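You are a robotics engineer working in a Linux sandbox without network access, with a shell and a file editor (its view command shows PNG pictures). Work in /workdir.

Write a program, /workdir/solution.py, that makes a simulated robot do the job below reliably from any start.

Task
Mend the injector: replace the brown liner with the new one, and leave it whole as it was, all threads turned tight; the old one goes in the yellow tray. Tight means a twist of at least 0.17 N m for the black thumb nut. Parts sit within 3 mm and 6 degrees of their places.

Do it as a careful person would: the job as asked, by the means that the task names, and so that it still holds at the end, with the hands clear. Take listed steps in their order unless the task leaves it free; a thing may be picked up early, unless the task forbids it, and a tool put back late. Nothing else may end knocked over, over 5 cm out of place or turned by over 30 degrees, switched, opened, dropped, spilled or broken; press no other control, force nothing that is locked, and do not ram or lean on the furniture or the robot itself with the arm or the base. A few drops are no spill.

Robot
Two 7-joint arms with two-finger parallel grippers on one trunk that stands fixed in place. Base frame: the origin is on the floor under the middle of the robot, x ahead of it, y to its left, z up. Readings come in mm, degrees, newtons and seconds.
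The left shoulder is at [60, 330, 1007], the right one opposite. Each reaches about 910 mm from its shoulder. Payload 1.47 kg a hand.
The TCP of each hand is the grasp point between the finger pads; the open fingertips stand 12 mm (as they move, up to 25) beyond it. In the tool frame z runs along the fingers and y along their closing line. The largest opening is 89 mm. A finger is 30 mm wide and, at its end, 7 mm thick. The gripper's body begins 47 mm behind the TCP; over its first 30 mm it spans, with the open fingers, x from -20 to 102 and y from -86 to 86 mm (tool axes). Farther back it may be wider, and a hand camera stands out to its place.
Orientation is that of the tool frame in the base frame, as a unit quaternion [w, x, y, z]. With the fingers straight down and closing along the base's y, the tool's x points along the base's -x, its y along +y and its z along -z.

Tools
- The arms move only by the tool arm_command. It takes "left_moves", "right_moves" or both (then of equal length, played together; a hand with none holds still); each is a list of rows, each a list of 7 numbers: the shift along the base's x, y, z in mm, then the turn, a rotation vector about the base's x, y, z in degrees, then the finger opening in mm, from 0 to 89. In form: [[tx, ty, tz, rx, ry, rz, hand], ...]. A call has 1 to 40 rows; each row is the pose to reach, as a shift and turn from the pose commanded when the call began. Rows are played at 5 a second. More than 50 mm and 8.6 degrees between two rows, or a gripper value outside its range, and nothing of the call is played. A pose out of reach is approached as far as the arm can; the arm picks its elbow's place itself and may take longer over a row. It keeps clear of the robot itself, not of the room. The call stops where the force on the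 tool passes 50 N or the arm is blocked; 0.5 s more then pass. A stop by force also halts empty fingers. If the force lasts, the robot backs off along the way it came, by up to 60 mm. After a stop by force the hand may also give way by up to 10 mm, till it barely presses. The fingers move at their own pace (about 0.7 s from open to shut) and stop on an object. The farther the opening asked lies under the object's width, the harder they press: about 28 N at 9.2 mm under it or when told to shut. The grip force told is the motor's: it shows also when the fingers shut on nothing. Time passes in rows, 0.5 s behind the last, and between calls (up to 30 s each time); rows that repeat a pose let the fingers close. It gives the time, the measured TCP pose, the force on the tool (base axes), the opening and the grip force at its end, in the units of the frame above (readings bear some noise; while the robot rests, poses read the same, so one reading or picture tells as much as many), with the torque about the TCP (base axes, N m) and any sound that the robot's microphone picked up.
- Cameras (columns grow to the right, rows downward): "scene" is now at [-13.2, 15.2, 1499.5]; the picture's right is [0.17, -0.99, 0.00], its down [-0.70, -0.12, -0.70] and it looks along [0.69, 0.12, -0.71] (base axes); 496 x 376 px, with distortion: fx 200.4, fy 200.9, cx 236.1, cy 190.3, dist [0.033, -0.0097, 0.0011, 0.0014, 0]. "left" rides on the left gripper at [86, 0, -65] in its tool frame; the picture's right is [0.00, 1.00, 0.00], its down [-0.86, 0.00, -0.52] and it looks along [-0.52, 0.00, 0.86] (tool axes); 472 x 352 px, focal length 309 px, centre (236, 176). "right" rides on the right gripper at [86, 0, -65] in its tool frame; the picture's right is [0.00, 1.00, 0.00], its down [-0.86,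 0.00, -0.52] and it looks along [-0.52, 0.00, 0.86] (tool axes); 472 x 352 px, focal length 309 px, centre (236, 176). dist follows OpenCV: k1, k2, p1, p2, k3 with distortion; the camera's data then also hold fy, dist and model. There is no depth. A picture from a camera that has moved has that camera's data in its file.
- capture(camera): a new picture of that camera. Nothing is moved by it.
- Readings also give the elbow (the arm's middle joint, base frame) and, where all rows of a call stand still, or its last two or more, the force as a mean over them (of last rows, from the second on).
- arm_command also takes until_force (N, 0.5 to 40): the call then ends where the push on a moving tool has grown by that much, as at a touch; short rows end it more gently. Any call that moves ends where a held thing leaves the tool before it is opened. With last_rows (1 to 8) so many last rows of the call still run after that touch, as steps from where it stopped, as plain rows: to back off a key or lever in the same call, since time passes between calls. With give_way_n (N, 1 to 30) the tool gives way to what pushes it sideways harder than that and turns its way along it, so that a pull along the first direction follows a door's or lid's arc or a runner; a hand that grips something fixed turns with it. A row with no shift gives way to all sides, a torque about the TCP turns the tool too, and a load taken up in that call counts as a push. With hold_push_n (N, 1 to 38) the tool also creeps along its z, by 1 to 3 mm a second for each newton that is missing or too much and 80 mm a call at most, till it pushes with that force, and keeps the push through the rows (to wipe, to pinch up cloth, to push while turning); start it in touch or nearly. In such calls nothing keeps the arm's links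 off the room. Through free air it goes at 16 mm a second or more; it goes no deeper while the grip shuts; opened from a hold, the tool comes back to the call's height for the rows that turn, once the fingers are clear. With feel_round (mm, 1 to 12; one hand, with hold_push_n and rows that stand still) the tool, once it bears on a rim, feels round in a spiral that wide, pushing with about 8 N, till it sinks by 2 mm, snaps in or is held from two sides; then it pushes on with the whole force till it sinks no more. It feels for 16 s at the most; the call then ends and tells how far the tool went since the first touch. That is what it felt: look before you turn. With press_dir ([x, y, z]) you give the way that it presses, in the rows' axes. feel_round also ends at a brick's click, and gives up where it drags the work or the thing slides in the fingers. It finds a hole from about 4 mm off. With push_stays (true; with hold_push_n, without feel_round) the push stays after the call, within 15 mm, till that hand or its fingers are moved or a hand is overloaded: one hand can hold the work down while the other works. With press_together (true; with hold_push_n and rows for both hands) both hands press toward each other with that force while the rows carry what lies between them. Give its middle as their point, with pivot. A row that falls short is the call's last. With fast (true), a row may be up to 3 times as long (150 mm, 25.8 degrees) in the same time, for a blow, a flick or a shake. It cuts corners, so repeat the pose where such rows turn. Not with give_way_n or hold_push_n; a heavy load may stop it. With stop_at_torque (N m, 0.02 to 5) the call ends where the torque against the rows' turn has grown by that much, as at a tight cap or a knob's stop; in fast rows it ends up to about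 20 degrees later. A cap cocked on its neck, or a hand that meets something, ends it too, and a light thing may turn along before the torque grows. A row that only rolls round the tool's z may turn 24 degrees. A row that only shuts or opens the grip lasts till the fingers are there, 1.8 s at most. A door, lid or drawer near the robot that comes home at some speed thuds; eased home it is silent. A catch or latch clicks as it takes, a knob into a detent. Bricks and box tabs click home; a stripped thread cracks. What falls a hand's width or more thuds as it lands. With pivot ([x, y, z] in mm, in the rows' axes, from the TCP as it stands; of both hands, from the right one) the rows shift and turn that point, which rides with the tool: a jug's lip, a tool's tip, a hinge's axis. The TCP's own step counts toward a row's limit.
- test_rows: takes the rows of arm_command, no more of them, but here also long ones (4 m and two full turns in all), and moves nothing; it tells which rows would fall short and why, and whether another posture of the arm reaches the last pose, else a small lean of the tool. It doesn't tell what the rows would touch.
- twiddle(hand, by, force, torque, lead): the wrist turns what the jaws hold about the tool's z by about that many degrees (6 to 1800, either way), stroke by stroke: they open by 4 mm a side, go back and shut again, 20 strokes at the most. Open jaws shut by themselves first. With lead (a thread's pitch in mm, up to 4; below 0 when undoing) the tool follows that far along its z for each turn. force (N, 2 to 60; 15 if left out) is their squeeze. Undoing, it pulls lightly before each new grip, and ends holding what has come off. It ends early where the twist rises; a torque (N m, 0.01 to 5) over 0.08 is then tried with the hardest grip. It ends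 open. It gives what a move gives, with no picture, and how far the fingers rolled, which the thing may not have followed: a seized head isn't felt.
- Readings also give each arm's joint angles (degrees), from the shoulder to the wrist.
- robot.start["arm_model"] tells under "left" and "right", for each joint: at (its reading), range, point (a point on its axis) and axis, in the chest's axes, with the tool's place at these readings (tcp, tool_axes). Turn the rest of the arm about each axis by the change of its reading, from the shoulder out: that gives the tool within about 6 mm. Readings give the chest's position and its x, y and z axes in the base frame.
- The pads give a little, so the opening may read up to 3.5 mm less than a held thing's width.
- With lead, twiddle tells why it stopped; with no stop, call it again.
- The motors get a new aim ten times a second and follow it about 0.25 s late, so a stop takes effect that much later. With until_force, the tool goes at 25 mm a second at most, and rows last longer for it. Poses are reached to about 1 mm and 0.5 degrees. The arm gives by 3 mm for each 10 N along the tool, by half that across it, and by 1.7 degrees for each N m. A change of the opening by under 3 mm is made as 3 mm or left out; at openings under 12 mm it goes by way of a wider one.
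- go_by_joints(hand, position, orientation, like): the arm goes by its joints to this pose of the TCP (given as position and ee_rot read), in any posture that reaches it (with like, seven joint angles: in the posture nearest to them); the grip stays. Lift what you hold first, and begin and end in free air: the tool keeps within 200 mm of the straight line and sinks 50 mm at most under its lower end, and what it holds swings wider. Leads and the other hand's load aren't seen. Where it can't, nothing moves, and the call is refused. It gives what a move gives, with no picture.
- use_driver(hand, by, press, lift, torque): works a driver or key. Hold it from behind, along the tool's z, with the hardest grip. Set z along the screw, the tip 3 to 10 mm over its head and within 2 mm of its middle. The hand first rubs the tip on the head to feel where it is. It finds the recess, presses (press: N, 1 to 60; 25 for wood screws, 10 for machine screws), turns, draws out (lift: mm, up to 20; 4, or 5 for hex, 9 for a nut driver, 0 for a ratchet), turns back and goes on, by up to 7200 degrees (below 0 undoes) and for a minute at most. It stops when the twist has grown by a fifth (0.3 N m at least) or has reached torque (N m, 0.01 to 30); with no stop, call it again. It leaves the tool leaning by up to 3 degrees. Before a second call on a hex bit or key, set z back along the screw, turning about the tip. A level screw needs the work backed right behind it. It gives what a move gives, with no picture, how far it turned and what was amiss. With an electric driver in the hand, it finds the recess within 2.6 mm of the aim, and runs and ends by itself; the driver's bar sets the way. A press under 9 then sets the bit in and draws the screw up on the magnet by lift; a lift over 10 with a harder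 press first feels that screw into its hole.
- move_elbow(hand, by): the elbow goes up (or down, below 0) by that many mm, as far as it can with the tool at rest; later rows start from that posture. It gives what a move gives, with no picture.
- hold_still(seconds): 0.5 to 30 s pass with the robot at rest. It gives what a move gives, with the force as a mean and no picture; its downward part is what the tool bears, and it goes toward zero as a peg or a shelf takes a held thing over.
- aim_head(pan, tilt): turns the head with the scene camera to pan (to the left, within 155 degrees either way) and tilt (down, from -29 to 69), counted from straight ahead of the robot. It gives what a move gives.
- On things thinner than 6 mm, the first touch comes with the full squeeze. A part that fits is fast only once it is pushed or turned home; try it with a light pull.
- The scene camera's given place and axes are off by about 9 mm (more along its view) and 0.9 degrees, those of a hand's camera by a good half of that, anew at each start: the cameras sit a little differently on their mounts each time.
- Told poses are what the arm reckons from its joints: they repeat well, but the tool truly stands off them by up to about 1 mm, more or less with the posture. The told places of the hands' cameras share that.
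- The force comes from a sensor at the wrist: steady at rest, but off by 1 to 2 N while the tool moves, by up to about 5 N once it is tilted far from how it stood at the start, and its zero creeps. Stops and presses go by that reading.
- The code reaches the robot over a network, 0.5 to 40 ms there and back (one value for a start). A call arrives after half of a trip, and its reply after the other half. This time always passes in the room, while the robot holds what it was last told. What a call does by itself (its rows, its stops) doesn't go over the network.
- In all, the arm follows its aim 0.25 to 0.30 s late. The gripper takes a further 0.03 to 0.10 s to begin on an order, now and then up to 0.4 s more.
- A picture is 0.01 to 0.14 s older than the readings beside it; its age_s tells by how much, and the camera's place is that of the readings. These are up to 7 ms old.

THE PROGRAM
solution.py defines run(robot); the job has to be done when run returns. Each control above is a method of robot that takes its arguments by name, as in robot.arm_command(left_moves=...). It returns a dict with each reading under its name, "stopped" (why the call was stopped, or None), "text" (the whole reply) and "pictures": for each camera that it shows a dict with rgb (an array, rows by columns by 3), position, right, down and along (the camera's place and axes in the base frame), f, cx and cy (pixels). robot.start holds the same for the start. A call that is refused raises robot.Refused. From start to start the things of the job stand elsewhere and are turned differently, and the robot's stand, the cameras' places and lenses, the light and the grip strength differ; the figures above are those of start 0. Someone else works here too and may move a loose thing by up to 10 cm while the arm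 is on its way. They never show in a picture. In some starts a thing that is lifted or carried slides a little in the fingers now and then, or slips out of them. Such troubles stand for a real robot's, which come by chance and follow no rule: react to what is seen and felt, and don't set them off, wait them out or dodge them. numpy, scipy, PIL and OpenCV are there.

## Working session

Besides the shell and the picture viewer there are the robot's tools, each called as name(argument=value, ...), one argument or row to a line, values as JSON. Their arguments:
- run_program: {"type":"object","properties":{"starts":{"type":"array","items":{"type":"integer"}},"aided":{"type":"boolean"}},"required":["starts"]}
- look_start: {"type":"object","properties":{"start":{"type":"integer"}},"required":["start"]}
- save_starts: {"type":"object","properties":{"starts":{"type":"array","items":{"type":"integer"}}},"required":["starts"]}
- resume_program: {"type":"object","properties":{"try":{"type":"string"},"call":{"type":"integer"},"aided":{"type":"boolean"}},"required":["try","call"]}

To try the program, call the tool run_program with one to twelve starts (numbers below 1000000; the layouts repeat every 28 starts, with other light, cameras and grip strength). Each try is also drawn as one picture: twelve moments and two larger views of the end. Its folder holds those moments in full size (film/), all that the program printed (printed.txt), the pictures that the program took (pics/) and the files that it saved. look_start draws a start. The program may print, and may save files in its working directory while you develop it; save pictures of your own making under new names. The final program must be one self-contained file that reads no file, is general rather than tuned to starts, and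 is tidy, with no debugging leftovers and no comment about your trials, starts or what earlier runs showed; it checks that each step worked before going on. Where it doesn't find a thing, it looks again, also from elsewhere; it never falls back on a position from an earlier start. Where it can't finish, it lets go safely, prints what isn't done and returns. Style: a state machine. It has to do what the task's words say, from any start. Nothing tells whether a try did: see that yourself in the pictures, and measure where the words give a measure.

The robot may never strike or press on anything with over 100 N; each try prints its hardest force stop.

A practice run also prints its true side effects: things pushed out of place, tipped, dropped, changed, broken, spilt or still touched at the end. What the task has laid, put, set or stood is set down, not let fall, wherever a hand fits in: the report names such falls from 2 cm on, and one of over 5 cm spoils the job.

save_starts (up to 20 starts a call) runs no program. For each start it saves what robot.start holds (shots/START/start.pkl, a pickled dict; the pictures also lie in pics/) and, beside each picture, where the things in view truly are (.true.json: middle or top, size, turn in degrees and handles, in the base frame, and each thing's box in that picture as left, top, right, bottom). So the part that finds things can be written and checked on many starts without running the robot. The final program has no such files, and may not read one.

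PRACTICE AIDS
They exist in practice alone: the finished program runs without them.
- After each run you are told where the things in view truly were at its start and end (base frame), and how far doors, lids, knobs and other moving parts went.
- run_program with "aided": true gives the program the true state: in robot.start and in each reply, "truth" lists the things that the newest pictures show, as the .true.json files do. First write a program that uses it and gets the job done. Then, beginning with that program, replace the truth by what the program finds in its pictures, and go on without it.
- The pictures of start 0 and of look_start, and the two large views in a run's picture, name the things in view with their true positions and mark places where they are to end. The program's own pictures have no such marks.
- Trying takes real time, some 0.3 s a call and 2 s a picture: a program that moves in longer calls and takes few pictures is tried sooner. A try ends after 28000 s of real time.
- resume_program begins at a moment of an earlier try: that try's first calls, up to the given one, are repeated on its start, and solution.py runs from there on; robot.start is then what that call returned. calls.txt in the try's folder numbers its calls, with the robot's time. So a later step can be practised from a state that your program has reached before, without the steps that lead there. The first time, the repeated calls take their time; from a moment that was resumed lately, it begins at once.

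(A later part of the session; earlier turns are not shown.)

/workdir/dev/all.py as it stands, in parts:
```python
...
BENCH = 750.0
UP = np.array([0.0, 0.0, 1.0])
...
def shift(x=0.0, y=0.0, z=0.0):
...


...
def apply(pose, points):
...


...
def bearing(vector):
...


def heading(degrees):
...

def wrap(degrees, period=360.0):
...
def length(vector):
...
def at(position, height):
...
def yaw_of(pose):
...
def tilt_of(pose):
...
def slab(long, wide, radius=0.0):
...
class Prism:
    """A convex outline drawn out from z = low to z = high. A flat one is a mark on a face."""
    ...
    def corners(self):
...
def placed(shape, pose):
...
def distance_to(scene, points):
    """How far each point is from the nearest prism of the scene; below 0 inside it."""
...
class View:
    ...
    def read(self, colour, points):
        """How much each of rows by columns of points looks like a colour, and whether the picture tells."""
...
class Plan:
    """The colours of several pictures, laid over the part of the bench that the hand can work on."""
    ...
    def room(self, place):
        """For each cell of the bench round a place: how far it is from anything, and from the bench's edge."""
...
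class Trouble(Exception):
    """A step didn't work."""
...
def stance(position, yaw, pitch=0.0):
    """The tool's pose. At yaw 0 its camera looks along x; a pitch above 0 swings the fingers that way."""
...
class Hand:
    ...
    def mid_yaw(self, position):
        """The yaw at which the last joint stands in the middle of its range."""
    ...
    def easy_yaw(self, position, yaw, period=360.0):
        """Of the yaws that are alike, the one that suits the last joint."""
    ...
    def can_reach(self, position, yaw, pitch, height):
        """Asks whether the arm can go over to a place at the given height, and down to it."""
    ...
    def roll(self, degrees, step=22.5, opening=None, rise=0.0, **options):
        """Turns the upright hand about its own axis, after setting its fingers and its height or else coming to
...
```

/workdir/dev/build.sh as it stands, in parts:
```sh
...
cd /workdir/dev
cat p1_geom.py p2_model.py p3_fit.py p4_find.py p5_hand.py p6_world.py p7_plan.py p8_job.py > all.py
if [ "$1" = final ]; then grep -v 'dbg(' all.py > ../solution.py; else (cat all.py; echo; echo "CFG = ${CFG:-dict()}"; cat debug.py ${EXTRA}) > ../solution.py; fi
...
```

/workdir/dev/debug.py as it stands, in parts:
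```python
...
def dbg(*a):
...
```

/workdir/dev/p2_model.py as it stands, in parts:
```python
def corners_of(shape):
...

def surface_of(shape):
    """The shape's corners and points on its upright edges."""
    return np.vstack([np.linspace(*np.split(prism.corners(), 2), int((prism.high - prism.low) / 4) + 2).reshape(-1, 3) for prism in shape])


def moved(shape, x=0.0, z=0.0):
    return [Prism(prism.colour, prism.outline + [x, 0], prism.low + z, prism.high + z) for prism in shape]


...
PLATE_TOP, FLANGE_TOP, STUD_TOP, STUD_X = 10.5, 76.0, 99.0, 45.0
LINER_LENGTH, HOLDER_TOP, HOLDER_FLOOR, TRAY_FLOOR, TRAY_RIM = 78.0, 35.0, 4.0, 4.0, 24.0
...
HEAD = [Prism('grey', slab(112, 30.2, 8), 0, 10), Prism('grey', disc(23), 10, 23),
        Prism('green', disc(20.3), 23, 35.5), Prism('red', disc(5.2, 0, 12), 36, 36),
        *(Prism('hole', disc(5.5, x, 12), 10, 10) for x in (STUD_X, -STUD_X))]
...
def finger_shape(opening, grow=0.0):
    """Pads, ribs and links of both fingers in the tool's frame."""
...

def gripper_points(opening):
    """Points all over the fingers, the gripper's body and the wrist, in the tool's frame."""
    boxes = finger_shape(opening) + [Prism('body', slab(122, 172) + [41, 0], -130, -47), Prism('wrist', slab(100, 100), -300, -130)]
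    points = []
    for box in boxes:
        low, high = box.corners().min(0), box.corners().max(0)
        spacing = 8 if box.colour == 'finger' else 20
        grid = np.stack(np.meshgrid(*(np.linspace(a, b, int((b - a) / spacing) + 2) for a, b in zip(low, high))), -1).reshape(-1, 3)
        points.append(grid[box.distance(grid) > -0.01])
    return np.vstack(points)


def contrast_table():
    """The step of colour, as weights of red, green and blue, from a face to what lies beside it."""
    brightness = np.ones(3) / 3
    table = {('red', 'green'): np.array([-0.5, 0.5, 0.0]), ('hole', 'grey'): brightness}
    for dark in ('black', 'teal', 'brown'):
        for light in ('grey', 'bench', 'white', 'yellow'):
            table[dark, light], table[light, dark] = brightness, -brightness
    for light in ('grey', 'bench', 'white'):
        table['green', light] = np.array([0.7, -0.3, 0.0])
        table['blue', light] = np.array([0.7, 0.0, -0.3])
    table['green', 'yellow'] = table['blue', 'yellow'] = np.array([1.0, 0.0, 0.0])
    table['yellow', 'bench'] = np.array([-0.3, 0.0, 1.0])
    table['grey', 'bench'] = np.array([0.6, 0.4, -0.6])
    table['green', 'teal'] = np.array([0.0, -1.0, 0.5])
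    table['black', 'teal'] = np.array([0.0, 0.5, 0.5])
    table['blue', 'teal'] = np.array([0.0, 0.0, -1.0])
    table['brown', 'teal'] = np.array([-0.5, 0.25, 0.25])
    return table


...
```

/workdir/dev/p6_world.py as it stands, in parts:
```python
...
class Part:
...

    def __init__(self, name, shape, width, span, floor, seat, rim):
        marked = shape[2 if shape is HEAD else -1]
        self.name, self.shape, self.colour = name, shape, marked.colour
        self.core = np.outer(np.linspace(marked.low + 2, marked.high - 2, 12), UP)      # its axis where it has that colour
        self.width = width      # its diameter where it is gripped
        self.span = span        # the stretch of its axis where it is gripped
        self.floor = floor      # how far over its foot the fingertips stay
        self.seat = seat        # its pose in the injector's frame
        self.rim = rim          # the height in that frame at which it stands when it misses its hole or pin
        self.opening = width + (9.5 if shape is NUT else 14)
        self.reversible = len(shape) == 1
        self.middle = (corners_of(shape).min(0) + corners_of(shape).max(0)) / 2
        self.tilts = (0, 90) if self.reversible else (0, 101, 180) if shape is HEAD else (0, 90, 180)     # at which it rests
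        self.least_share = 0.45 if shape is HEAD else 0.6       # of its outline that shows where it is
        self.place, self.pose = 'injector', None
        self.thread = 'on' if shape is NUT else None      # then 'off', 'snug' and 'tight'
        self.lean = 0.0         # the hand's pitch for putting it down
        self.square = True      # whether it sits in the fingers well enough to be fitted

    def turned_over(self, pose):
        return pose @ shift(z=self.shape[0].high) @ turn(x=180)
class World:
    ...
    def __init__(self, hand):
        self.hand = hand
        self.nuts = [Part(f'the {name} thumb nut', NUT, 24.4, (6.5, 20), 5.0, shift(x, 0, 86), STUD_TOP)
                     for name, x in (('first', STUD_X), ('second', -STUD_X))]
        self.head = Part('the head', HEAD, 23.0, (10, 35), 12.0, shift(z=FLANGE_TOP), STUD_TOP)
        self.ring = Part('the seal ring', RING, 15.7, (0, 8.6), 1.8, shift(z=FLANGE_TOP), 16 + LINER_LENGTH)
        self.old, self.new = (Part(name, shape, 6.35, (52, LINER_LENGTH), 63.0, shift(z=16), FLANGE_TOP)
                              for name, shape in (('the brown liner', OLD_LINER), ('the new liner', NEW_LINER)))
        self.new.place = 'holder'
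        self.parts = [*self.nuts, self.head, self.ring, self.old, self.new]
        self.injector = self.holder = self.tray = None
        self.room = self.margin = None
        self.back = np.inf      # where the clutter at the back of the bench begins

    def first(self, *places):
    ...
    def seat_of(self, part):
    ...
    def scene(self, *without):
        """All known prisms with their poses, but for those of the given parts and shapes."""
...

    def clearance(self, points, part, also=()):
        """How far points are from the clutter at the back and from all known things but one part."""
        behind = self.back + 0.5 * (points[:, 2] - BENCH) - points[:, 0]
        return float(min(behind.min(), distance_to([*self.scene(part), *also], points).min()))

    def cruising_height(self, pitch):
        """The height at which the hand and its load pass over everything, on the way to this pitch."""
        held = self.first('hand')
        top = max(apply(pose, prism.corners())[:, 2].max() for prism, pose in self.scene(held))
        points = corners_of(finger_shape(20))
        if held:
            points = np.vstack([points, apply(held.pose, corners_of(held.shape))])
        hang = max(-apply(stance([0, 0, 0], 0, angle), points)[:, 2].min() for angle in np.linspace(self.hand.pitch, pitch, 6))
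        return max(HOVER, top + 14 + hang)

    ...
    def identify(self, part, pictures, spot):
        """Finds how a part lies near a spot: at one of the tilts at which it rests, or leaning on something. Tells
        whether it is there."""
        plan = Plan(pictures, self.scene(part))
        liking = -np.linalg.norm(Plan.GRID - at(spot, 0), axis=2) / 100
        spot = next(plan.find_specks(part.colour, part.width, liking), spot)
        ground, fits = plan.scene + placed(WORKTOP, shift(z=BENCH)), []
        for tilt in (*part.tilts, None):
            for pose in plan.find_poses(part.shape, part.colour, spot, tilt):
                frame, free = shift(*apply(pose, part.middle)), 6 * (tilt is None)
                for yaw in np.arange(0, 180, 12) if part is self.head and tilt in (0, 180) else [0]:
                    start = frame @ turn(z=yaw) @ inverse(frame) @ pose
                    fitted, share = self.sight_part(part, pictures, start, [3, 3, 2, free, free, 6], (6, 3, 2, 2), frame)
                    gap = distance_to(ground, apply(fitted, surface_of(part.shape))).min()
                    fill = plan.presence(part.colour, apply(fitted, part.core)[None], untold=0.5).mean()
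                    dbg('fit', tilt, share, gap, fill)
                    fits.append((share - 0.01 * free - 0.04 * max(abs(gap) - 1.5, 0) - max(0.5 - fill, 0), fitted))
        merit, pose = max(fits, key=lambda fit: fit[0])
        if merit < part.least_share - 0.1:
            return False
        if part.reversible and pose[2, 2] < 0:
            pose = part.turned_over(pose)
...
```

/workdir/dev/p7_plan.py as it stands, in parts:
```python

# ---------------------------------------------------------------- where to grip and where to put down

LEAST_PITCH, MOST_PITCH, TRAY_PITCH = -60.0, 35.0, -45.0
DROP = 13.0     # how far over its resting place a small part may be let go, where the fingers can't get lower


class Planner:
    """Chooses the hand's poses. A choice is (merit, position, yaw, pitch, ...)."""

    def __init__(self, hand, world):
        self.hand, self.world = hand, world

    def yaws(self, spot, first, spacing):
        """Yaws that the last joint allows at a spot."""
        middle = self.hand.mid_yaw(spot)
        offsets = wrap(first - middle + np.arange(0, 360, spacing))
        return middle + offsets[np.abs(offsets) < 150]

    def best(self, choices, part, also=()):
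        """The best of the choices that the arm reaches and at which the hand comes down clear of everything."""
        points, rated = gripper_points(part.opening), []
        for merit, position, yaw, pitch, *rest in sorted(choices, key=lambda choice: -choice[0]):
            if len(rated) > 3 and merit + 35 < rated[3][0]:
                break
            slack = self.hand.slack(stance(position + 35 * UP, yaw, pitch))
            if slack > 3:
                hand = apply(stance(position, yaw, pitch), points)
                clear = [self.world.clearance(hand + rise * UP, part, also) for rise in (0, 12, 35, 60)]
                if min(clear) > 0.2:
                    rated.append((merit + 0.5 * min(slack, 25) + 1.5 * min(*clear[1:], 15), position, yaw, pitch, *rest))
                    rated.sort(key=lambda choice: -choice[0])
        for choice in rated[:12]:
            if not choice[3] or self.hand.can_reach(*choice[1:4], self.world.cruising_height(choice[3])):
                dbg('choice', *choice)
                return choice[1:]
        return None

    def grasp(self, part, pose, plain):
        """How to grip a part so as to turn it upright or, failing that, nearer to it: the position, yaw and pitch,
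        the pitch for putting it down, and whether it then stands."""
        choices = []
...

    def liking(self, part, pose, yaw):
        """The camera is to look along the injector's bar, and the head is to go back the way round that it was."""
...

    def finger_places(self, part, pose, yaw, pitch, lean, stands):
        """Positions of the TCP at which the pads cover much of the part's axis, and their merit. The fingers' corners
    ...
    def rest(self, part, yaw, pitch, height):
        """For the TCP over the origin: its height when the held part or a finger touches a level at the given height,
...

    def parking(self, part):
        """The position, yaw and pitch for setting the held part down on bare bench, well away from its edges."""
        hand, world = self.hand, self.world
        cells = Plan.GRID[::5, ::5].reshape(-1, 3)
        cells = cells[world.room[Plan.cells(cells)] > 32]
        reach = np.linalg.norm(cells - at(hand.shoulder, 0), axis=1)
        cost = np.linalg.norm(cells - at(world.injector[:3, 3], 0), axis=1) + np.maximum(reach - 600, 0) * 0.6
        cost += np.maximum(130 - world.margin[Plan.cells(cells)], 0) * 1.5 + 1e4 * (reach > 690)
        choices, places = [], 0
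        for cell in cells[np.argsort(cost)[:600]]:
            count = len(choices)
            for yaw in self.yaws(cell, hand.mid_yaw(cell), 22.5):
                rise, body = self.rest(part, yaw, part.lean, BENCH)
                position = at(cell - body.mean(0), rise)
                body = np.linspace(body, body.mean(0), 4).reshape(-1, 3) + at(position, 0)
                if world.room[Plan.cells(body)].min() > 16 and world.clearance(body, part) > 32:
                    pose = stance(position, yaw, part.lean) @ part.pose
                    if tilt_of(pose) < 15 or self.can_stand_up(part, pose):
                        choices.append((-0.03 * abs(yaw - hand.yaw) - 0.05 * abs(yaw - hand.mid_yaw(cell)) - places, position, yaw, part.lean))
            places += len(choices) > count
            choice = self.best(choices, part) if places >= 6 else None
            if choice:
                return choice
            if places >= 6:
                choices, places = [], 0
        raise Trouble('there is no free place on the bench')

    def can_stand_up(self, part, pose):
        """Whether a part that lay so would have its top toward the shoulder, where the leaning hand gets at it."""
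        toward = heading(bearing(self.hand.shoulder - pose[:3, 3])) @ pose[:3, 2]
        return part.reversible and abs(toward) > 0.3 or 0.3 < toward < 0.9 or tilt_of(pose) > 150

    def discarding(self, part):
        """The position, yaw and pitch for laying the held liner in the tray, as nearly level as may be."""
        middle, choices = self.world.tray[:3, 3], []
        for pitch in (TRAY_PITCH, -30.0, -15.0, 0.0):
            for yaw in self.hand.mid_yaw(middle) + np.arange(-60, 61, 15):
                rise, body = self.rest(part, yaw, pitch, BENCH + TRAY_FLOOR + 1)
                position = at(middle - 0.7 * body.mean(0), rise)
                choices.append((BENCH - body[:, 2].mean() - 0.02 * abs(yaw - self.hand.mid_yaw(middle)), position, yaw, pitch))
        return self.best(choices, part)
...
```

run_program(
  starts=[1,3,4,6,7,8,10,12],
  aided=true,
)

```text
start 1: the program ran to its end; ended at 1282 s after 780 calls; force stops 0; side effects: none; picture: runs/018_start1/film.png
truly, at the start (base frame, mm): injector body middle [589.0, 226.0, 799.0], turned -63.0 degrees; new liner middle [634.0, 410.0, 793.0], turned -107.0 degrees; injector head middle [589.0, 226.0, 844.0], turned -63.0 degrees; black thumb nut middle [569.0, 266.0, 846.0], turned -63.0 degrees; black thumb nut middle [609.0, 186.0, 846.0], turned -63.0 degrees; split scrap top [609.0, -14.0, 754.0], turned -54.0 degrees; yellow tray middle [609.0, -14.0, 762.0], turned -54.0 degrees; liner holder middle [634.0, 410.0, 767.0], turned -107.0 degrees; headspace cap middle [855.0, -60.0, 821.0], turned -90.0 degrees; headspace cap middle [863.0, -112.0, 821.0], turned -90.0 degrees; headspace cap middle [855.0, -164.0, 821.0], turned -90.0 degrees; headspace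 vial middle [855.0, -60.0, 787.0], turned -90.0 degrees; headspace vial middle [863.0, -112.0, 787.0], turned -90.0 degrees; headspace vial middle [855.0, -164.0, 787.0], turned -90.0 degrees; vial cap middle [854.0, 0.0, 782.0], turned -90.0 degrees; sample vial middle [854.0, 0.0, 768.0], turned -90.0 degrees
truly, at the end (base frame, mm): injector body middle [589.0, 226.0, 799.0], turned -63.0 degrees; injector head middle [589.0, 226.0, 844.0], turned -63.0 degrees; black thumb nut middle [569.0, 266.0, 846.0], turned -43.0 degrees; black thumb nut middle [769.0, 326.0, 763.0], turned -157.0 degrees; brown liner middle [623.0, -12.0, 757.0], turned -77.0 degrees; split scrap top [609.0, -14.0, 754.0], turned -54.0 degrees; liner holder middle [634.0, 410.0, 767.0], turned -107.0 degrees
[129] park: it slipped out of the fingers
[302] take: the fingers shut to 14.4 mm instead of 24.4
[335] fit: it slipped out of the fingers
[355] take: the hand has no way to grip the second thumb nut
[374] take: the hand has no way to grip the second thumb nut
[393] take: the hand has no way to grip the second thumb nut
[412] take: the hand has no way to grip the second thumb nut
[431] take: the hand has no way to grip the second thumb nut
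[450] take: the hand has no way to grip the second thumb nut
[469] take: the hand has no way to grip the second thumb nut
[488] take: the hand has no way to grip the second thumb nut
[507] take: the hand has no way to grip the second thumb nut
[527] take: the hand has no way to grip the second thumb nut
[546] take: the hand has no way to grip the second thumb nut
[565] take: the hand has no way to grip the second thumb nut
[586] take: the hand has no way to grip the second thumb nut
[605] take: the hand has no way to grip the second thumb nut
[624] take: the hand has no way to grip the second thumb nut
[643] take: the hand has no way to grip the second thumb nut
[662] take: the hand has no way to grip the second thumb nut
[681] take: the hand has no way to grip the second thumb nut
[700] take: the hand has no way to grip the second thumb nut
[719] take: the hand has no way to grip the second thumb nut
[738] take: the hand has no way to grip the second thumb nut
[757] take: the hand has no way to grip the second thumb nut
[777] take: the hand has no way to grip the second thumb nut
[780] Not done: the second thumb nut is not in its place; the first thumb nut has not been tightened; the second thumb nut has not been tightened.
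real time 1073 s

start 3: the program ran to its end; ended at 4991 s after 2666 calls; force stops 0; side effects: none; picture: runs/018_start3/film.png
truly, at the start (base frame, mm): injector body middle [567.0, 80.0, 799.0], turned -83.0 degrees; new liner middle [683.0, 311.0, 793.0], turned -95.0 degrees; injector head middle [567.0, 80.0, 844.0], turned -83.0 degrees; black thumb nut middle [561.0, 125.0, 846.0], turned -83.0 degrees; black thumb nut middle [572.0, 36.0, 846.0], turned -83.0 degrees; split scrap top [643.0, -135.0, 754.0], turned -94.0 degrees; liner holder middle [683.0, 311.0, 767.0], turned -95.0 degrees; yellow tray middle [643.0, -135.0, 762.0], turned -94.0 degrees
truly, at the end (base frame, mm): injector body middle [566.0, 80.0, 799.0], turned -84.0 degrees; injector head middle [566.0, 81.0, 844.0], turned -83.0 degrees; black thumb nut middle [561.0, 125.0, 846.0], turned -9.0 degrees; black thumb nut middle [572.0, 36.0, 846.0], turned -41.0 degrees; split scrap top [643.0, -134.0, 754.0], turned -94.0 degrees; liner holder middle [683.0, 311.0, 767.0], turned -95.0 degrees
[95] park: it slipped out of the fingers
[1605] park: it slipped out of the fingers
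[1809] park: it slipped out of the fingers
[2288] park: it slipped out of the fingers
[2408] park: it slipped out of the fingers
[2666] The injector is mended.
real time 3764 s

start 4: the program ran to its end; ended at 2432 s after 1285 calls; force stops 0; side effects: none; picture: runs/018_start4/film.png
truly, at the start (base frame, mm): injector body middle [606.0, 79.0, 799.0], turned -62.0 degrees; new liner middle [614.0, 277.0, 793.0], turned -95.0 degrees; injector head middle [606.0, 79.0, 844.0], turned -62.0 degrees; black thumb nut middle [585.0, 119.0, 846.0], turned -62.0 degrees; black thumb nut middle [627.0, 39.0, 846.0], turned -62.0 degrees; split scrap top [629.0, -180.0, 754.0], turned -112.0 degrees; liner holder middle [614.0, 277.0, 767.0], turned -95.0 degrees; yellow tray middle [629.0, -180.0, 762.0], turned -112.0 degrees
truly, at the end (base frame, mm): injector body middle [606.0, 79.0, 799.0], turned -62.0 degrees; injector head middle [606.0, 79.0, 844.0], turned -62.0 degrees; black thumb nut middle [584.0, 119.0, 846.0], turned 107.0 degrees; black thumb nut middle [627.0, 40.0, 846.0], turned -131.0 degrees; brown liner middle [639.0, -189.0, 757.0], turned 49.0 degrees; split scrap top [629.0, -180.0, 754.0], turned -113.0 degrees; liner holder middle [614.0, 277.0, 767.0], turned -95.0 degrees
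[92] park: it slipped out of the fingers
[905] take: the fingers shut to 14.0 mm instead of 24.4
[1007] discard: it slipped out of the fingers
[1285] The injector is mended.
real time 1786 s

start 6: the program ran to its end; ended at 869 s after 435 calls; force stops 0; side effects: none; picture: runs/018_start6/film.png
truly, at the start (base frame, mm): injector body middle [520.0, 132.0, 799.0], turned -51.0 degrees; new liner middle [598.0, 370.0, 793.0], turned -81.0 degrees; injector head middle [520.0, 132.0, 844.0], turned -51.0 degrees; black thumb nut middle [492.0, 166.0, 846.0], turned -51.0 degrees; black thumb nut middle [549.0, 97.0, 846.0], turned -51.0 degrees; split scrap top [571.0, -70.0, 754.0], turned -85.0 degrees; liner holder middle [598.0, 370.0, 767.0], turned -81.0 degrees; yellow tray middle [571.0, -70.0, 762.0], turned -85.0 degrees; injector leaflet middle [818.0, 338.0, 883.0], turned -85.0 degrees
truly, at the end (base frame, mm): injector body middle [520.0, 132.0, 799.0], turned -51.0 degrees; injector head middle [520.0, 132.0, 844.0], turned -51.0 degrees; black thumb nut middle [492.0, 167.0, 846.0], turned 14.0 degrees; black thumb nut middle [549.0, 97.0, 846.0], turned 27.0 degrees; brown liner middle [567.0, -66.0, 757.0], turned 51.0 degrees; split scrap top [571.0, -70.0, 754.0], turned -85.0 degrees; liner holder middle [598.0, 369.0, 767.0], turned -81.0 degrees
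[148] discard: it slipped out of the fingers
[273] fit: it slipped out of the fingers
[435] The injector is mended.
real time 692 s

start 7: the program did not end by itself; ended at 40950 s after 20500 calls; force stops 0; side effects: none; picture: runs/018_start7/film.png
truly, at the start (base frame, mm): injector body middle [573.0, 80.0, 799.0], turned -35.0 degrees; new liner middle [618.0, 262.0, 793.0], turned -97.0 degrees; injector head middle [573.0, 80.0, 844.0], turned -35.0 degrees; black thumb nut middle [536.0, 106.0, 846.0], turned -35.0 degrees; black thumb nut middle [610.0, 54.0, 846.0], turned -35.0 degrees; split scrap top [640.0, -175.0, 754.0], turned -77.0 degrees; liner holder middle [618.0, 262.0, 767.0], turned -97.0 degrees
truly, at the end (base frame, mm): injector body middle [572.0, 82.0, 799.0], turned -35.0 degrees; new liner middle [573.0, 81.0, 805.0], turned -39.0 degrees; graphite seal ring middle [660.0, 1.0, 758.0], turned -118.0 degrees; injector head middle [499.0, 190.0, 768.0], turned 50.0 degrees; black thumb nut middle [660.0, 151.0, 760.0], turned -138.0 degrees; black thumb nut middle [550.0, -40.0, 760.0], turned 159.0 degrees; brown liner middle [654.0, -178.0, 757.0], turned -100.0 degrees; split scrap top [640.0, -175.0, 754.0], turned -77.0 degrees; yellow tray middle [640.0, -175.0, 762.0], turned -77.0 degrees; preparation rack middle [890.0, -100.0, 761.0], turned -90.0 degrees; liner holder middle [618.0, 262.0, 767.0], turned -97.0 degrees; headspace vial middle [855.0, -210.0, 787.0], turned -90.0 degrees; injector leaflet middle [908.0, 213.0, 883.0], turned -93.0 degrees; headspace vial middle [863.0, -262.0, 787.0], turned -90.0 degrees; headspace vial middle [855.0, -314.0, 787.0], turned -90.0 degrees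; vortex cup middle [1000.0, -280.0, 834.0], slid to -0.0 (shut 0.0, open 3.0)
truly, parts that move: vortex cup slides from 0 (shut) to 3 (open) mm: -0 at the start, -0 to -0 on the way, -0 at the end
[196] fit: it slipped out of the fingers

start 8: the program ran to its end; ended at 1235 s after 741 calls; force stops 0; side effects: none; picture: runs/018_start8/film.png
truly, at the start (base frame, mm): injector body middle [549.0, 195.0, 799.0], turned -63.0 degrees; new liner middle [640.0, 364.0, 793.0], turned -101.0 degrees; injector head middle [549.0, 195.0, 844.0], turned -63.0 degrees; black thumb nut middle [529.0, 235.0, 846.0], turned -63.0 degrees; black thumb nut middle [569.0, 154.0, 846.0], turned -63.0 degrees; split scrap top [614.0, -70.0, 754.0], turned -100.0 degrees; yellow tray middle [614.0, -70.0, 762.0], turned -100.0 degrees; liner holder middle [640.0, 364.0, 767.0], turned -101.0 degrees
truly, at the end (base frame, mm): injector body middle [549.0, 195.0, 799.0], turned -63.0 degrees; new liner middle [640.0, 364.0, 793.0], turned -101.0 degrees; injector head middle [549.0, 195.0, 844.0], turned -63.0 degrees; black thumb nut middle [723.0, 284.0, 763.0], turned 56.0 degrees; black thumb nut middle [569.0, 154.0, 846.0], turned -63.0 degrees; split scrap top [614.0, -70.0, 754.0], turned -100.0 degrees; liner holder middle [640.0, 364.0, 767.0], turned -101.0 degrees
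[59] park: it slipped out of the fingers
[84] take: the fingers met something 23 mm too early
[112] take: the fingers met something 23 mm too early
[139] take: the fingers met something 23 mm too early
[166] take: the fingers met something 23 mm too early
[193] take: the fingers met something 22 mm too early
[220] take: the fingers met something 22 mm too early
[246] take: the fingers met something 23 mm too early
[274] take: the fingers met something 22 mm too early
[301] take: the fingers met something 23 mm too early
[328] take: the fingers met something 23 mm too early
[356] take: the fingers met something 22 mm too early
[383] take: the fingers met something 22 mm too early
[409] take: the fingers met something 22 mm too early
[436] take: the fingers met something 22 mm too early
[463] take: the fingers met something 22 mm too early
[491] take: the fingers met something 23 mm too early
[517] take: the fingers met something 22 mm too early
[545] take: the fingers met something 22 mm too early
[571] take: the fingers met something 22 mm too early
[598] take: the fingers met something 23 mm too early
[625] take: the fingers met something 23 mm too early
[654] take: the fingers met something 22 mm too early
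[682] take: the fingers met something 23 mm too early
[709] take: the fingers met something 23 mm too early
[738] take: the fingers met something 22 mm too early
[741] Not done: the first thumb nut is not in its place; the brown liner is not in its place; the new liner is not in its place; the first thumb nut has not been tightened; the second thumb nut has not been tightened.
real time 997 s

start 10: the program ran to its end; ended at 1867 s after 1181 calls; force stops 0; side effects: none; picture: runs/018_start10/film.png
truly, at the start (base frame, mm): injector body middle [582.0, 39.0, 799.0], turned -55.0 degrees; new liner middle [592.0, 268.0, 793.0], turned -109.0 degrees; injector head middle [582.0, 39.0, 844.0], turned -55.0 degrees; black thumb nut middle [556.0, 76.0, 846.0], turned -55.0 degrees; black thumb nut middle [608.0, 2.0, 846.0], turned -55.0 degrees; split scrap top [581.0, -136.0, 754.0], turned -98.0 degrees; liner holder middle [592.0, 268.0, 767.0], turned -109.0 degrees; injector leaflet middle [833.0, 213.0, 883.0], turned -80.0 degrees; yellow tray middle [581.0, -136.0, 762.0], turned -98.0 degrees
truly, at the end (base frame, mm): injector body middle [582.0, 40.0, 799.0], turned -55.0 degrees; injector head middle [582.0, 40.0, 844.0], turned -55.0 degrees; black thumb nut middle [553.0, -887.0, 762.0], turned 79.0 degrees; black thumb nut middle [640.0, 140.0, 760.0], turned 110.0 degrees; split scrap top [581.0, -136.0, 754.0], turned -98.0 degrees; liner holder middle [592.0, 267.0, 767.0], turned -109.0 degrees
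[59] park: it slipped out of the fingers
[120] take: the hand has no way to grip the first thumb nut
[172] take: the hand has no way to grip the first thumb nut
[191] take: the hand has no way to grip the first thumb nut
[210] take: the hand has no way to grip the first thumb nut
[262] take: the hand has no way to grip the first thumb nut
[289] take: the hand has no way to grip the first thumb nut
[316] take: the hand has no way to grip the first thumb nut
[335] take: the hand has no way to grip the first thumb nut
[370] take: the hand has no way to grip the first thumb nut
[397] take: the hand has no way to grip the first thumb nut
[433] take: the hand has no way to grip the first thumb nut
[452] take: the hand has no way to grip the first thumb nut
[487] take: the hand has no way to grip the first thumb nut
[547] take: the hand has no way to grip the first thumb nut
[599] take: the hand has no way to grip the first thumb nut
[651] take: the hand has no way to grip the first thumb nut
[686] take: the hand has no way to grip the first thumb nut
[721] take: the hand has no way to grip the first thumb nut
[740] take: the hand has no way to grip the first thumb nut
[800] take: the hand has no way to grip the first thumb nut
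[835] take: the hand has no way to grip the first thumb nut
[1010] fit: it slipped out of the fingers
[1081] take: the first thumb nut isn't where it was
[1117] take: the hand has no way to grip the first thumb nut
[1179] take: the hand has no way to grip the first thumb nut
[1181] Not done: the first thumb nut is not in its place; the second thumb nut is not in its place; the first thumb nut has not been tightened; the second thumb nut has not been tightened.
real time 1682 s

start 12: the program ran to its end; ended at 813 s after 409 calls; force stops 0; side effects: none; picture: runs/018_start12/film.png
truly, at the start (base frame, mm): injector body middle [516.0, 68.0, 799.0], turned -109.0 degrees; new liner middle [581.0, 250.0, 793.0], turned -89.0 degrees; injector head middle [516.0, 68.0, 844.0], turned -109.0 degrees; black thumb nut middle [531.0, 110.0, 846.0], turned -109.0 degrees; black thumb nut middle [501.0, 25.0, 846.0], turned -109.0 degrees; split scrap top [536.0, -201.0, 754.0], turned -99.0 degrees; yellow tray middle [536.0, -201.0, 762.0], turned -99.0 degrees; liner holder middle [581.0, 250.0, 767.0], turned -89.0 degrees; headspace cap middle [805.0, -210.0, 821.0], turned -90.0 degrees; vial cap middle [804.0, -93.0, 782.0], turned -90.0 degrees; vial cap middle [804.0, -151.0, 782.0], turned -90.0 degrees; vial cap middle [804.0, -50.0, 782.0], turned -90.0 degrees
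truly, at the end (base frame, mm): injector body middle [516.0, 68.0, 799.0], turned -110.0 degrees; injector head middle [516.0, 68.0, 844.0], turned -110.0 degrees; black thumb nut middle [531.0, 110.0, 846.0], turned -156.0 degrees; black thumb nut middle [501.0, 26.0, 846.0], turned 88.0 degrees; brown liner middle [548.0, -210.0, 757.0], turned -122.0 degrees; split scrap top [537.0, -201.0, 754.0], turned -99.0 degrees; liner holder middle [581.0, 250.0, 767.0], turned -89.0 degrees
[59] park: it slipped out of the fingers
[181] fit: it slipped out of the fingers
[409] The injector is mended.
real time 680 s
```

```bash
cd /workdir; du -sh runs; df -h /workdir | tail -1
f() { grep -E '==|!!|found|choice|held|short|DROP' runs/018_start$1/log.txt | sed -n "/DROP/,\$p" | head -$2 | cut -c1-140; }; f 7 48
```

```text
11G	runs
/dev/vda        252G   12G   70G  15% /
[194 407s v24] DROP the seal ring 1
[196 410s v24] !! fit: it slipped out of the fingers
[196 410s v24] == recover the seal ring
[197 411s v24] == search the seal ring
[215 435s v32] found the seal ring astray [697.2  -9.4 757.2] 90.0 -20.57
[215 435s v32] == take the seal ring
[217 440s v32] choice 20.81 [691.8  -7.3 779.6] 159.43 -15.0 -15.0 False
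[221 455s v32] held [-0.9  0.  23.1] 16.0 -15.0 False
[222 456s v32] == park the seal ring
[223 456s v32] choice 34.75 [655.5   2.5 780.4] 151.19 -15.0
[228 471s v32] short 4.53
[231 474s v32] == search the seal ring
[249 498s v40] found the seal ring astray [660.9  -0.6 758. ] 90.0 -28.3
[249 498s v40] == take the seal ring
[250 504s v40] choice 49.67 [661.1  -0.7 782.2] 151.7 0.0 0.0 False
[254 518s v40] held [ 0.5 -0.1 24.3] 15.6 0.0 False
[255 520s v40] == park the seal ring
[255 520s v40] choice 34.99 [659.5   0.3 782.1] 151.19 0.0
[260 533s v40] short 4.86
[263 537s v40] == search the seal ring
[281 561s v48] found the seal ring astray [660.1  -0.4 757.8] 90.0 151.36
[281 561s v48] == take the seal ring
[282 566s v48] choice 49.66 [659.9  -0.3 782. ] 151.36 0.0 0.0 False
[286 580s v48] held [ 0.1  0.1 24. ] 16.0 0.0 False
[287 582s v48] == park the seal ring
[287 582s v48] choice 34.99 [659.9   0.  781.8] 151.19 0.0
[291 595s v48] short 4.87
[294 598s v48] == search the seal ring
[312 622s v56] found the seal ring astray [660.3   0.1 757.5] 90.0 -27.76
[312 622s v56] == take the seal ring
[313 628s v56] choice 49.69 [660.4   0.  781.7] 152.24 0.0 0.0 False
[317 642s v56] held [ 0.4  0.1 24.1] 16.0 0.0 False
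[318 643s v56] == park the seal ring
[318 643s v56] choice 34.96 [659.6   0.2 782. ] 151.19 0.0
[323 657s v56] short 4.8
[326 661s v56] == search the seal ring
[344 685s v64] found the seal ring astray [659.4   0.4 757.4] 90.0 -28.71
[344 685s v64] == take the seal ring
[345 690s v64] choice 49.64 [659.6   0.3 781.6] 151.29 0.0 0.0 False
[349 704s v64] held [-0.6  0.4 24.1] 16.0 0.0 False
[350 706s v64] == park the seal ring
[350 706s v64] choice 34.99 [660.5  -0.3 782. ] 151.19 0.0
[354 719s v64] short 4.35
[357 723s v64] == search the seal ring
[375 746s v72] found the seal ring astray [660.4   0.8 757.5] 90.0 -28.25
[375 746s v72] == take the seal ring
[376 751s v72] choice 49.66 [660.5   0.7 781.7] 151.75 0.0 0.0 False
[380 765s v72] held [ 0.2  0.5 23.9] 16.0 0.0 False
```

```bash
cd /workdir; ls runs/018_start7/v*.pkl | tail -n +80 | xargs rm; ls runs/018_start7/ck*.pkl | tail -n +30 | xargs rm; rm -rf runs/018_start7/pics; f() { grep -E '!!|found|choice|DROP' runs/018_start$1/log.txt | sed -n "/DROP/,\$p" | sed -n "$2" | sed 's/the \(first\|second\) thumb //; s/ [0-9]*s v/ v/' | cut -c1-110; }; echo 1; f 1 '/take: the fingers shut/,+8p'; echo 8; f 8 1,8p; echo 10; f 10 1,22p; echo 4; f 4 1,30p
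```

```text
1
[302 v46] !! take: the fingers shut to 14.4 mm instead of 24.4
[322 v54] found nut bench [565.7 387.8 760. ] 0.0 0.0
[327 v56] choice 168.8 [565.6 387.7 781.2] 196.48 0.0 0.0 True
[333 v56] DROP nut 8
[335 v56] !! fit: it slipped out of the fingers
[354 v64] found nut astray [769.2 325.6 762.7] 90.0 -67.2
[355 v64] !! take: the hand has no way to grip nut
[373 v72] found nut astray [769.2 325.4 762.7] 90.0 -67.14
[374 v72] !! take: the hand has no way to grip nut
8
[57 v11] DROP nut 16
[59 v11] !! park: it slipped out of the fingers
[78 v19] found nut astray [723.6 283.5 762.9] 90.0 146.46
[80 v19] choice 116.68 [706.4 295.  778.9] 146.46 -55.0 35.0 True
[84 v19] !! take: the fingers met something 23 mm too early
[105 v27] found nut astray [723.5 283.6 762.4] 90.0 146.42
[107 v27] choice 116.79 [706.3 295.1 778.4] 146.42 -55.0 35.0 True
[112 v27] !! take: the fingers met something 23 mm too early
10
[57 v11] DROP nut 9
[59 v11] !! park: it slipped out of the fingers
[119 v39] found nut astray [835.3  89.1 764.3] 62.13 169.78
[120 v39] !! take: the hand has no way to grip nut
[171 v63] found nut astray [819.5 105.7 763.2] 90.0 113.56
[172 v63] !! take: the hand has no way to grip nut
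[190 v71] found nut astray [931.1 267.2 764.9] 90.0 138.32
[191 v71] !! take: the hand has no way to grip nut
[209 v79] found nut astray [539.5  73.9 808.7] 180.0 -120.93
[210 v79] !! take: the hand has no way to grip nut
[261 v103] found nut astray [921.1 262.  762.9] 0.0 -73.08
[262 v103] !! take: the hand has no way to grip nut
[288 v115] found nut astray [924.4 270.  764.6] 90.0 7.38
[289 v115] !! take: the hand has no way to grip nut
[315 v127] found nut astray [842.8  85.5 763.6] 90.0 87.06
[316 v127] !! take: the hand has no way to grip nut
[334 v135] found nut astray [883.9 233.3 762.2] 90.0 82.38
[335 v135] !! take: the hand has no way to grip nut
[369 v151] found nut astray [867.5 217.4 766.1] 141.71 172.26
[370 v151] !! take: the hand has no way to grip nut
[396 v163] found nut astray [876.7  70.2 760. ] 180.0 84.0
[397 v163] !! take: the hand has no way to grip nut
4
[90 v12] DROP nut 5
[92 v12] !! park: it slipped out of the fingers
[111 v20] found nut astray [668.2 -32.1 759.8] 180.0 -117.97
[113 v20] choice 72.73 [655.6 -41.9 777.6] 217.81 -60.0 30.0 False
[124 v20] choice 10.75 [535.9 -46.3 778.9] 75.62 30.0
[151 v28] found nut astray [540.  -29.5 762.4] 90.0 75.95
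[152 v28] choice 52.87 [540.7 -26.6 786.6] 75.95 0.0 0.0 False
[159 v28] choice 28.08 [539.2 -24.6 785.9] 98.12 0.0
[185 v36] found nut astray [539.4 -28.  762.2] 90.0 98.11
[186 v36] choice 52.21 [539.  -25.1 786.4] 98.11 0.0 0.0 False
[191 v36] choice 28.75 [539.4 -25.5 786.2] 98.12 0.0
[216 v44] found nut astray [539.9 -28.4 761.8] 90.0 98.47
[217 v44] choice 52.19 [539.4 -25.5 786. ] 98.47 0.0 0.0 False
[222 v44] choice 28.74 [539.3 -25.4 786.7] 98.12 0.0
[247 v52] found nut astray [539.4 -28.1 761.9] 90.0 98.46
[248 v52] choice 52.2 [538.9 -25.1 786.1] 98.46 0.0 0.0 False
[256 v52] choice 28.74 [539.4 -25.6 786.3] 98.12 0.0
[281 v60] found nut astray [539.9 -28.8 761.8] 90.0 98.73
[282 v60] choice 52.2 [539.4 -25.8 786. ] 98.73 0.0 0.0 False
[289 v60] choice 32.74 [539.4 -25.8 785.5] 98.12 0.0
[314 v68] found nut astray [539.6 -27.4 762. ] 90.0 98.55
[315 v68] choice 52.21 [539.2 -24.4 786.2] 98.55 0.0 0.0 False
[320 v68] choice 28.74 [539.4 -25.7 786.7] 98.12 0.0
[346 v76] found nut astray [539.7 -28.5 762.2] 90.0 97.61
[347 v76] choice 52.22 [539.3 -25.5 786.4] 97.61 0.0 0.0 False
[355 v76] choice 27.73 [539.3 -25.3 787.2] 98.12 0.0
[381 v84] found nut astray [536.3 -28.6 762.3] 90.0 98.21
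[382 v84] choice 52.18 [535.9 -25.6 786.5] 98.21 0.0 0.0 False
[387 v84] choice 32.75 [539.3 -24.9 786.7] 98.12 0.0
[413 v92] found nut astray [531.2 -29.9 762.3] 90.0 98.43
```

```bash
cd /workdir/dev; python3 - <<'EOF'
s=open('p2_model.py').read()
a=s.index("def gripper_points("); b=s.index("def contrast_table")
s=s[:a]+'''def gripper_shape(opening):
    """The fingers and, with some room to spare, the gripper's body and the wrist, in the tool's frame."""
    return finger_shape(opening) + [Prism('body', slab(136, 184) + [41, 0], -77, -43),
                                    Prism('body', slab(160, 184) + [29, 0], -160, -72), Prism('body', slab(120, 120), -320, -160)]


'''+s[b:]
a=s.index("def surface_of("); b=s.index("def moved(")
s=s[:a]+'''def edges_of(shape, spacing=4.0):
    """Points along all edges of a shape."""
    points = []
    for prism in shape:
        lower, upper = np.split(prism.corners(), 2)
        for starts, ends in ((lower, upper), (lower, np.roll(lower, 1, 0)), (upper, np.roll(upper, 1, 0))):
            count = int(np.linalg.norm(ends - starts, axis=1).max() / spacing) + 1
            points.append(np.linspace(starts, ends, count, endpoint=False).reshape(-1, 3))
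    return np.vstack(points)


'''+s[b:]
open('p2_model.py','w').write(s)

s=open('p6_world.py').read()
s=s.replace("surface_of(part.shape)","edges_of(part.shape)")
s=s.replace('''        self.tilts = (0, 90) if self.reversible else (0, 101, 180) if shape is HEAD else (0, 90, 180)     # at which it rests
''','''        self.rests = rests      # the tilts at which it rests, each with how far from it it may be let go
''').replace("def __init__(self, name, shape, width, span, floor, seat, rim):","def __init__(self, name, shape, width, span, floor, seat, rim, rests):")
s=s.replace("shift(x, 0, 86), STUD_TOP)","shift(x, 0, 86), STUD_TOP, {0: 10, 49: 6, 90: 12, 180: 0})")
s=s.replace("shift(z=FLANGE_TOP), STUD_TOP)","shift(z=FLANGE_TOP), STUD_TOP, {0: 42, 101: 0, 180: 0})")
s=s.replace("16 + LINER_LENGTH)","16 + LINER_LENGTH, {0: 40, 90: 0})")
s=s.replace("shift(z=16), FLANGE_TOP)","shift(z=16), FLANGE_TOP, {0: 1, 90: 0})")
s=s.replace("(*part.tilts, None)","(*part.rests, None)")
s=s.replace('''        self.square = True      # whether it sits in the fingers well enough to be fitted
''','''        self.square = True      # whether it sits in the fingers well enough to be fitted
        self.misses = []        # the hand's yaws and pitches that have been tried since it was last lifted
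''')
a=s.index("    def clearance("); b=s.index("    def cruising_height")
s=s[:a]+s[b:]
open('p6_world.py','w').write(s)

open('p7_plan.py','w').write('''

# ---------------------------------------------------------------- where to grip and where to put down

LEAST_PITCH, MOST_PITCH, TRAY_PITCH = -60.0, 30.0, -45.0
DROP = 13.0     # how far over its resting place a small part may be let go, where the fingers can't get lower


class Obstacles:
    """What the hand has to keep clear of while it deals with a part."""

    def __init__(self, world, part, also=()):
        self.back, self.scene = world.back, [*world.scene(part), *also]
        self.points = np.vstack([apply(pose, edges_of([prism])) for prism, pose in self.scene])
        self.gripper = gripper_shape(part.opening)
        self.gripper_points = edges_of(self.gripper, 10.0)

    def distance(self, points):
        behind = self.back + 0.5 * (points[:, 2] - BENCH) - points[:, 0]
        return float(min(behind.min(), distance_to(self.scene, points).min()))

    def clearance(self, tool):
        return min(self.distance(apply(tool, self.gripper_points)), distance_to(placed(self.gripper, tool), self.points).min())


class Planner:
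    """Chooses the hand's poses. A choice is (merit, position, yaw, pitch, ...)."""

    def __init__(self, hand, world):
        self.hand, self.world = hand, world

    def yaws(self, spot, first, spacing):
        """Yaws that the last joint allows at a spot."""
        middle = self.hand.mid_yaw(spot)
        offsets = wrap(first - middle + np.arange(0, 360, spacing))
        return middle + offsets[np.abs(offsets) < 150]

    def possible(self, choices, obstacles):
        """The choices that the arm reaches and at which the hand comes down clear of everything, the best first."""
        rated, choices = [], sorted(choices, key=lambda choice: choice[0])
        while choices or rated:
            if choices and (not rated or choices[-1][0] + 35 > rated[-1][0]):
                merit, position, yaw, pitch, *rest = choices.pop()
                slack = self.hand.slack(stance(position + 35 * UP, yaw, pitch))
                if slack > 3 and obstacles.clearance(stance(position, yaw, pitch)) > 0.2:
                    clear = min(obstacles.clearance(stance(position + rise * UP, yaw, pitch)) for rise in (12, 35, 60))
                    if clear > 0.2:
                        rated.append((merit + 0.5 * min(slack, 25) + 1.5 * min(clear, 15), position, yaw, pitch, *rest))
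                        rated.sort(key=lambda choice: choice[0])
                continue
            _, position, yaw, pitch, *rest = rated.pop()
            if not pitch or self.hand.can_reach(position, yaw, pitch, self.world.cruising_height(pitch)):
                dbg('choice', position, yaw, pitch, *rest)
                yield position, yaw, pitch, *rest

    def grasp(self, part, pose, plain, must_turn=False):
        """How to grip a part so as to turn it upright or nearer to it or, failing that, to carry it as it lies: the
        position, yaw and pitch, the pitch for putting it down, and whether it then stands."""
        choices = []
        for pose in [pose, part.turned_over(pose)] if part.reversible and not plain else [pose]:
            spot, axis = pose[:3, 3], pose[:3, 2]
            level = 15 < tilt_of(pose) < 165
            for yaw in self.yaws(spot, bearing(axis), 180) if level else self.yaws(spot, yaw_of(pose), 15 if plain else 30):
                slant = float(np.degrees(np.arctan2(axis @ heading(yaw), axis[2])))
                for pitch, lean, merit in self.swings(part, slant, plain, must_turn):
                    stands = abs(slant - lean + pitch) < 15
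                    merit += self.liking(part, pose, yaw) - 0.03 * abs(yaw - self.hand.yaw)
                    merit -= sum(40 for tried in part.misses if length(np.subtract(tried, (yaw, pitch))) < 20)
                    for hold, position in self.finger_places(part, pose, yaw, pitch, lean, stands):
                        choices.append((merit + hold, position, yaw, pitch, lean, stands))
        plate = placed(HEAD[:1], pose) if part is self.world.head and not plain else ()
        return next(self.possible(choices, Obstacles(self.world, part, plate)), None)

    def swings(self, part, slant, plain, must_turn):
        """Pitches for gripping and for putting down a part whose axis slants so, and their merit."""
        for pitch in (0.0, -20.0, -40.0, 30.0) if plain else (0.0, -15.0, -30.0, -45.0, LEAST_PITCH, 15.0, MOST_PITCH):
            if part is self.world.old:
                yield pitch, TRAY_PITCH, -0.6 * abs(wrap(slant + pitch - TRAY_PITCH - 90, 180)) - 0.2 * abs(pitch)
                continue
            aims = [(wrap(slant - side * tilt), leeway, 160 - tilt) for tilt, leeway in part.rests.items()
                    for side in ((1, -1) if tilt else (1,)) if not tilt or tilt < abs(slant) - 20]
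            for swing, leeway, merit in aims + [(0.0, 0, 0)] * (not must_turn):
                lean = round(float(np.clip(pitch + swing, LEAST_PITCH, MOST_PITCH)), 1)
                missing = abs(pitch + swing - lean)
                if missing < leeway + 0.1:
                    yield pitch, lean, merit - 0.6 * missing - 0.12 * (abs(pitch) + abs(lean)) - 25 * bool(pitch)

'''+(lambda t:t[t.index("    def liking("):t.index("    def parking(")])(open('p7_plan.py').read())+'''    def parking(self, part):
        """The position, yaw and pitch for setting the held part down on bare bench, well away from its edges. A part
        that won't stand yet is put where the hand can turn it further."""
        hand, world, obstacles = self.hand, self.world, Obstacles(self.world, part)
        tilt = tilt_of(stance([0, 0, 0], 0, part.lean) @ part.pose)
        stands = (min(tilt, 180 - tilt) if part.reversible else tilt) < part.rests[0] + 4
        spacing = 5 if stands else 16
        cells = Plan.GRID[::spacing, ::spacing].reshape(-1, 3)
        reach = np.linalg.norm(cells - at(hand.shoulder, 0), axis=1)
        cells, reach = (values[(world.room[Plan.cells(cells)] > 32) & (reach < 690)] for values in (cells, reach))
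        cost = np.linalg.norm(cells - at(world.injector[:3, 3], 0), axis=1) + np.maximum(reach - 600, 0) * 0.6
        cost += np.maximum(130 - world.margin[Plan.cells(cells)], 0) * 1.5
        for cell in cells[np.argsort(cost)]:
            choices = []
            for yaw in self.yaws(cell, hand.mid_yaw(cell), 22.5):
                rise, body = self.rest(part, yaw, part.lean, BENCH)
                position = at(cell - body.mean(0), rise)
                body = np.linspace(body, body.mean(0), 4).reshape(-1, 3) + at(position, 0)
                if world.room[Plan.cells(body)].min() > 16 and obstacles.distance(body) > 32:
                    choices.append((-0.03 * abs(yaw - hand.yaw) - 0.05 * abs(yaw - hand.mid_yaw(cell)), position, yaw, part.lean))
            for choice in self.possible(choices, obstacles):
                pose = stance(*choice) @ part.pose
                if stands or self.grasp(part, shift(z=BENCH - apply(pose, corners_of(part.shape))[:, 2].min()) @ pose, False, True):
                    return choice
        raise Trouble('there is no free place on the bench')

    def discarding(self, part):
        """The position, yaw and pitch for laying the held liner in the tray, as nearly level as may be."""
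        middle, choices = self.world.tray[:3, 3], []
        for pitch in (TRAY_PITCH, -30.0, -15.0, 0.0):
            for yaw in self.hand.mid_yaw(middle) + np.arange(-60, 61, 15):
                rise, body = self.rest(part, yaw, pitch, BENCH + TRAY_FLOOR + 1)
                position = at(middle - 0.7 * body.mean(0), rise)
                choices.append((BENCH - body[:, 2].mean() - 0.02 * abs(yaw - self.hand.mid_yaw(middle)), position, yaw, pitch))
        return next(self.possible(choices, Obstacles(self.world, part)), None)

    def fitting_yaw(self, part):
        """The yaw for fitting the held part: with the camera along the bar if the hand is upright."""
        hand, world = self.hand, self.world
        seat = world.injector @ world.seat_of(part)
        if not part.lean:
            twisted = yaw_of(stance([0, 0, 0], 0) @ part.pose) if part is world.head else 0.0
            return hand.easy_yaw(seat[:3, 3], yaw_of(seat) - twisted, 180)
        choices, obstacles = [], Obstacles(world, part)
        for yaw in self.yaws(seat[:3, 3], yaw_of(seat), 15):
            position = seat[:3, 3] - (stance([0, 0, 0], yaw, part.lean) @ part.pose)[:3, 3]
            clear = obstacles.clearance(stance(position + (DROP + 10) * UP, yaw, part.lean))
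            choices.append((2 * min(clear, 12), position + 65 * UP, yaw, part.lean))
        for _, yaw, _ in self.possible(choices, obstacles):
            return yaw
        raise Trouble(f'the hand has no way to fit {part.name}')
''') if False else None
EOF
sed -n '/def liking/,/def parking/p' p7_plan.py | head -5
```

```text
    def liking(self, part, pose, yaw):
        """The camera is to look along the injector's bar, and the head is to go back the way round that it was."""
        injector = self.world.injector
        usual = self.hand.easy_yaw(injector[:3, 3], yaw_of(injector), 180) - yaw_of(injector)
        if part is self.world.head or part is self.world.ring and part.place == 'injector':
```

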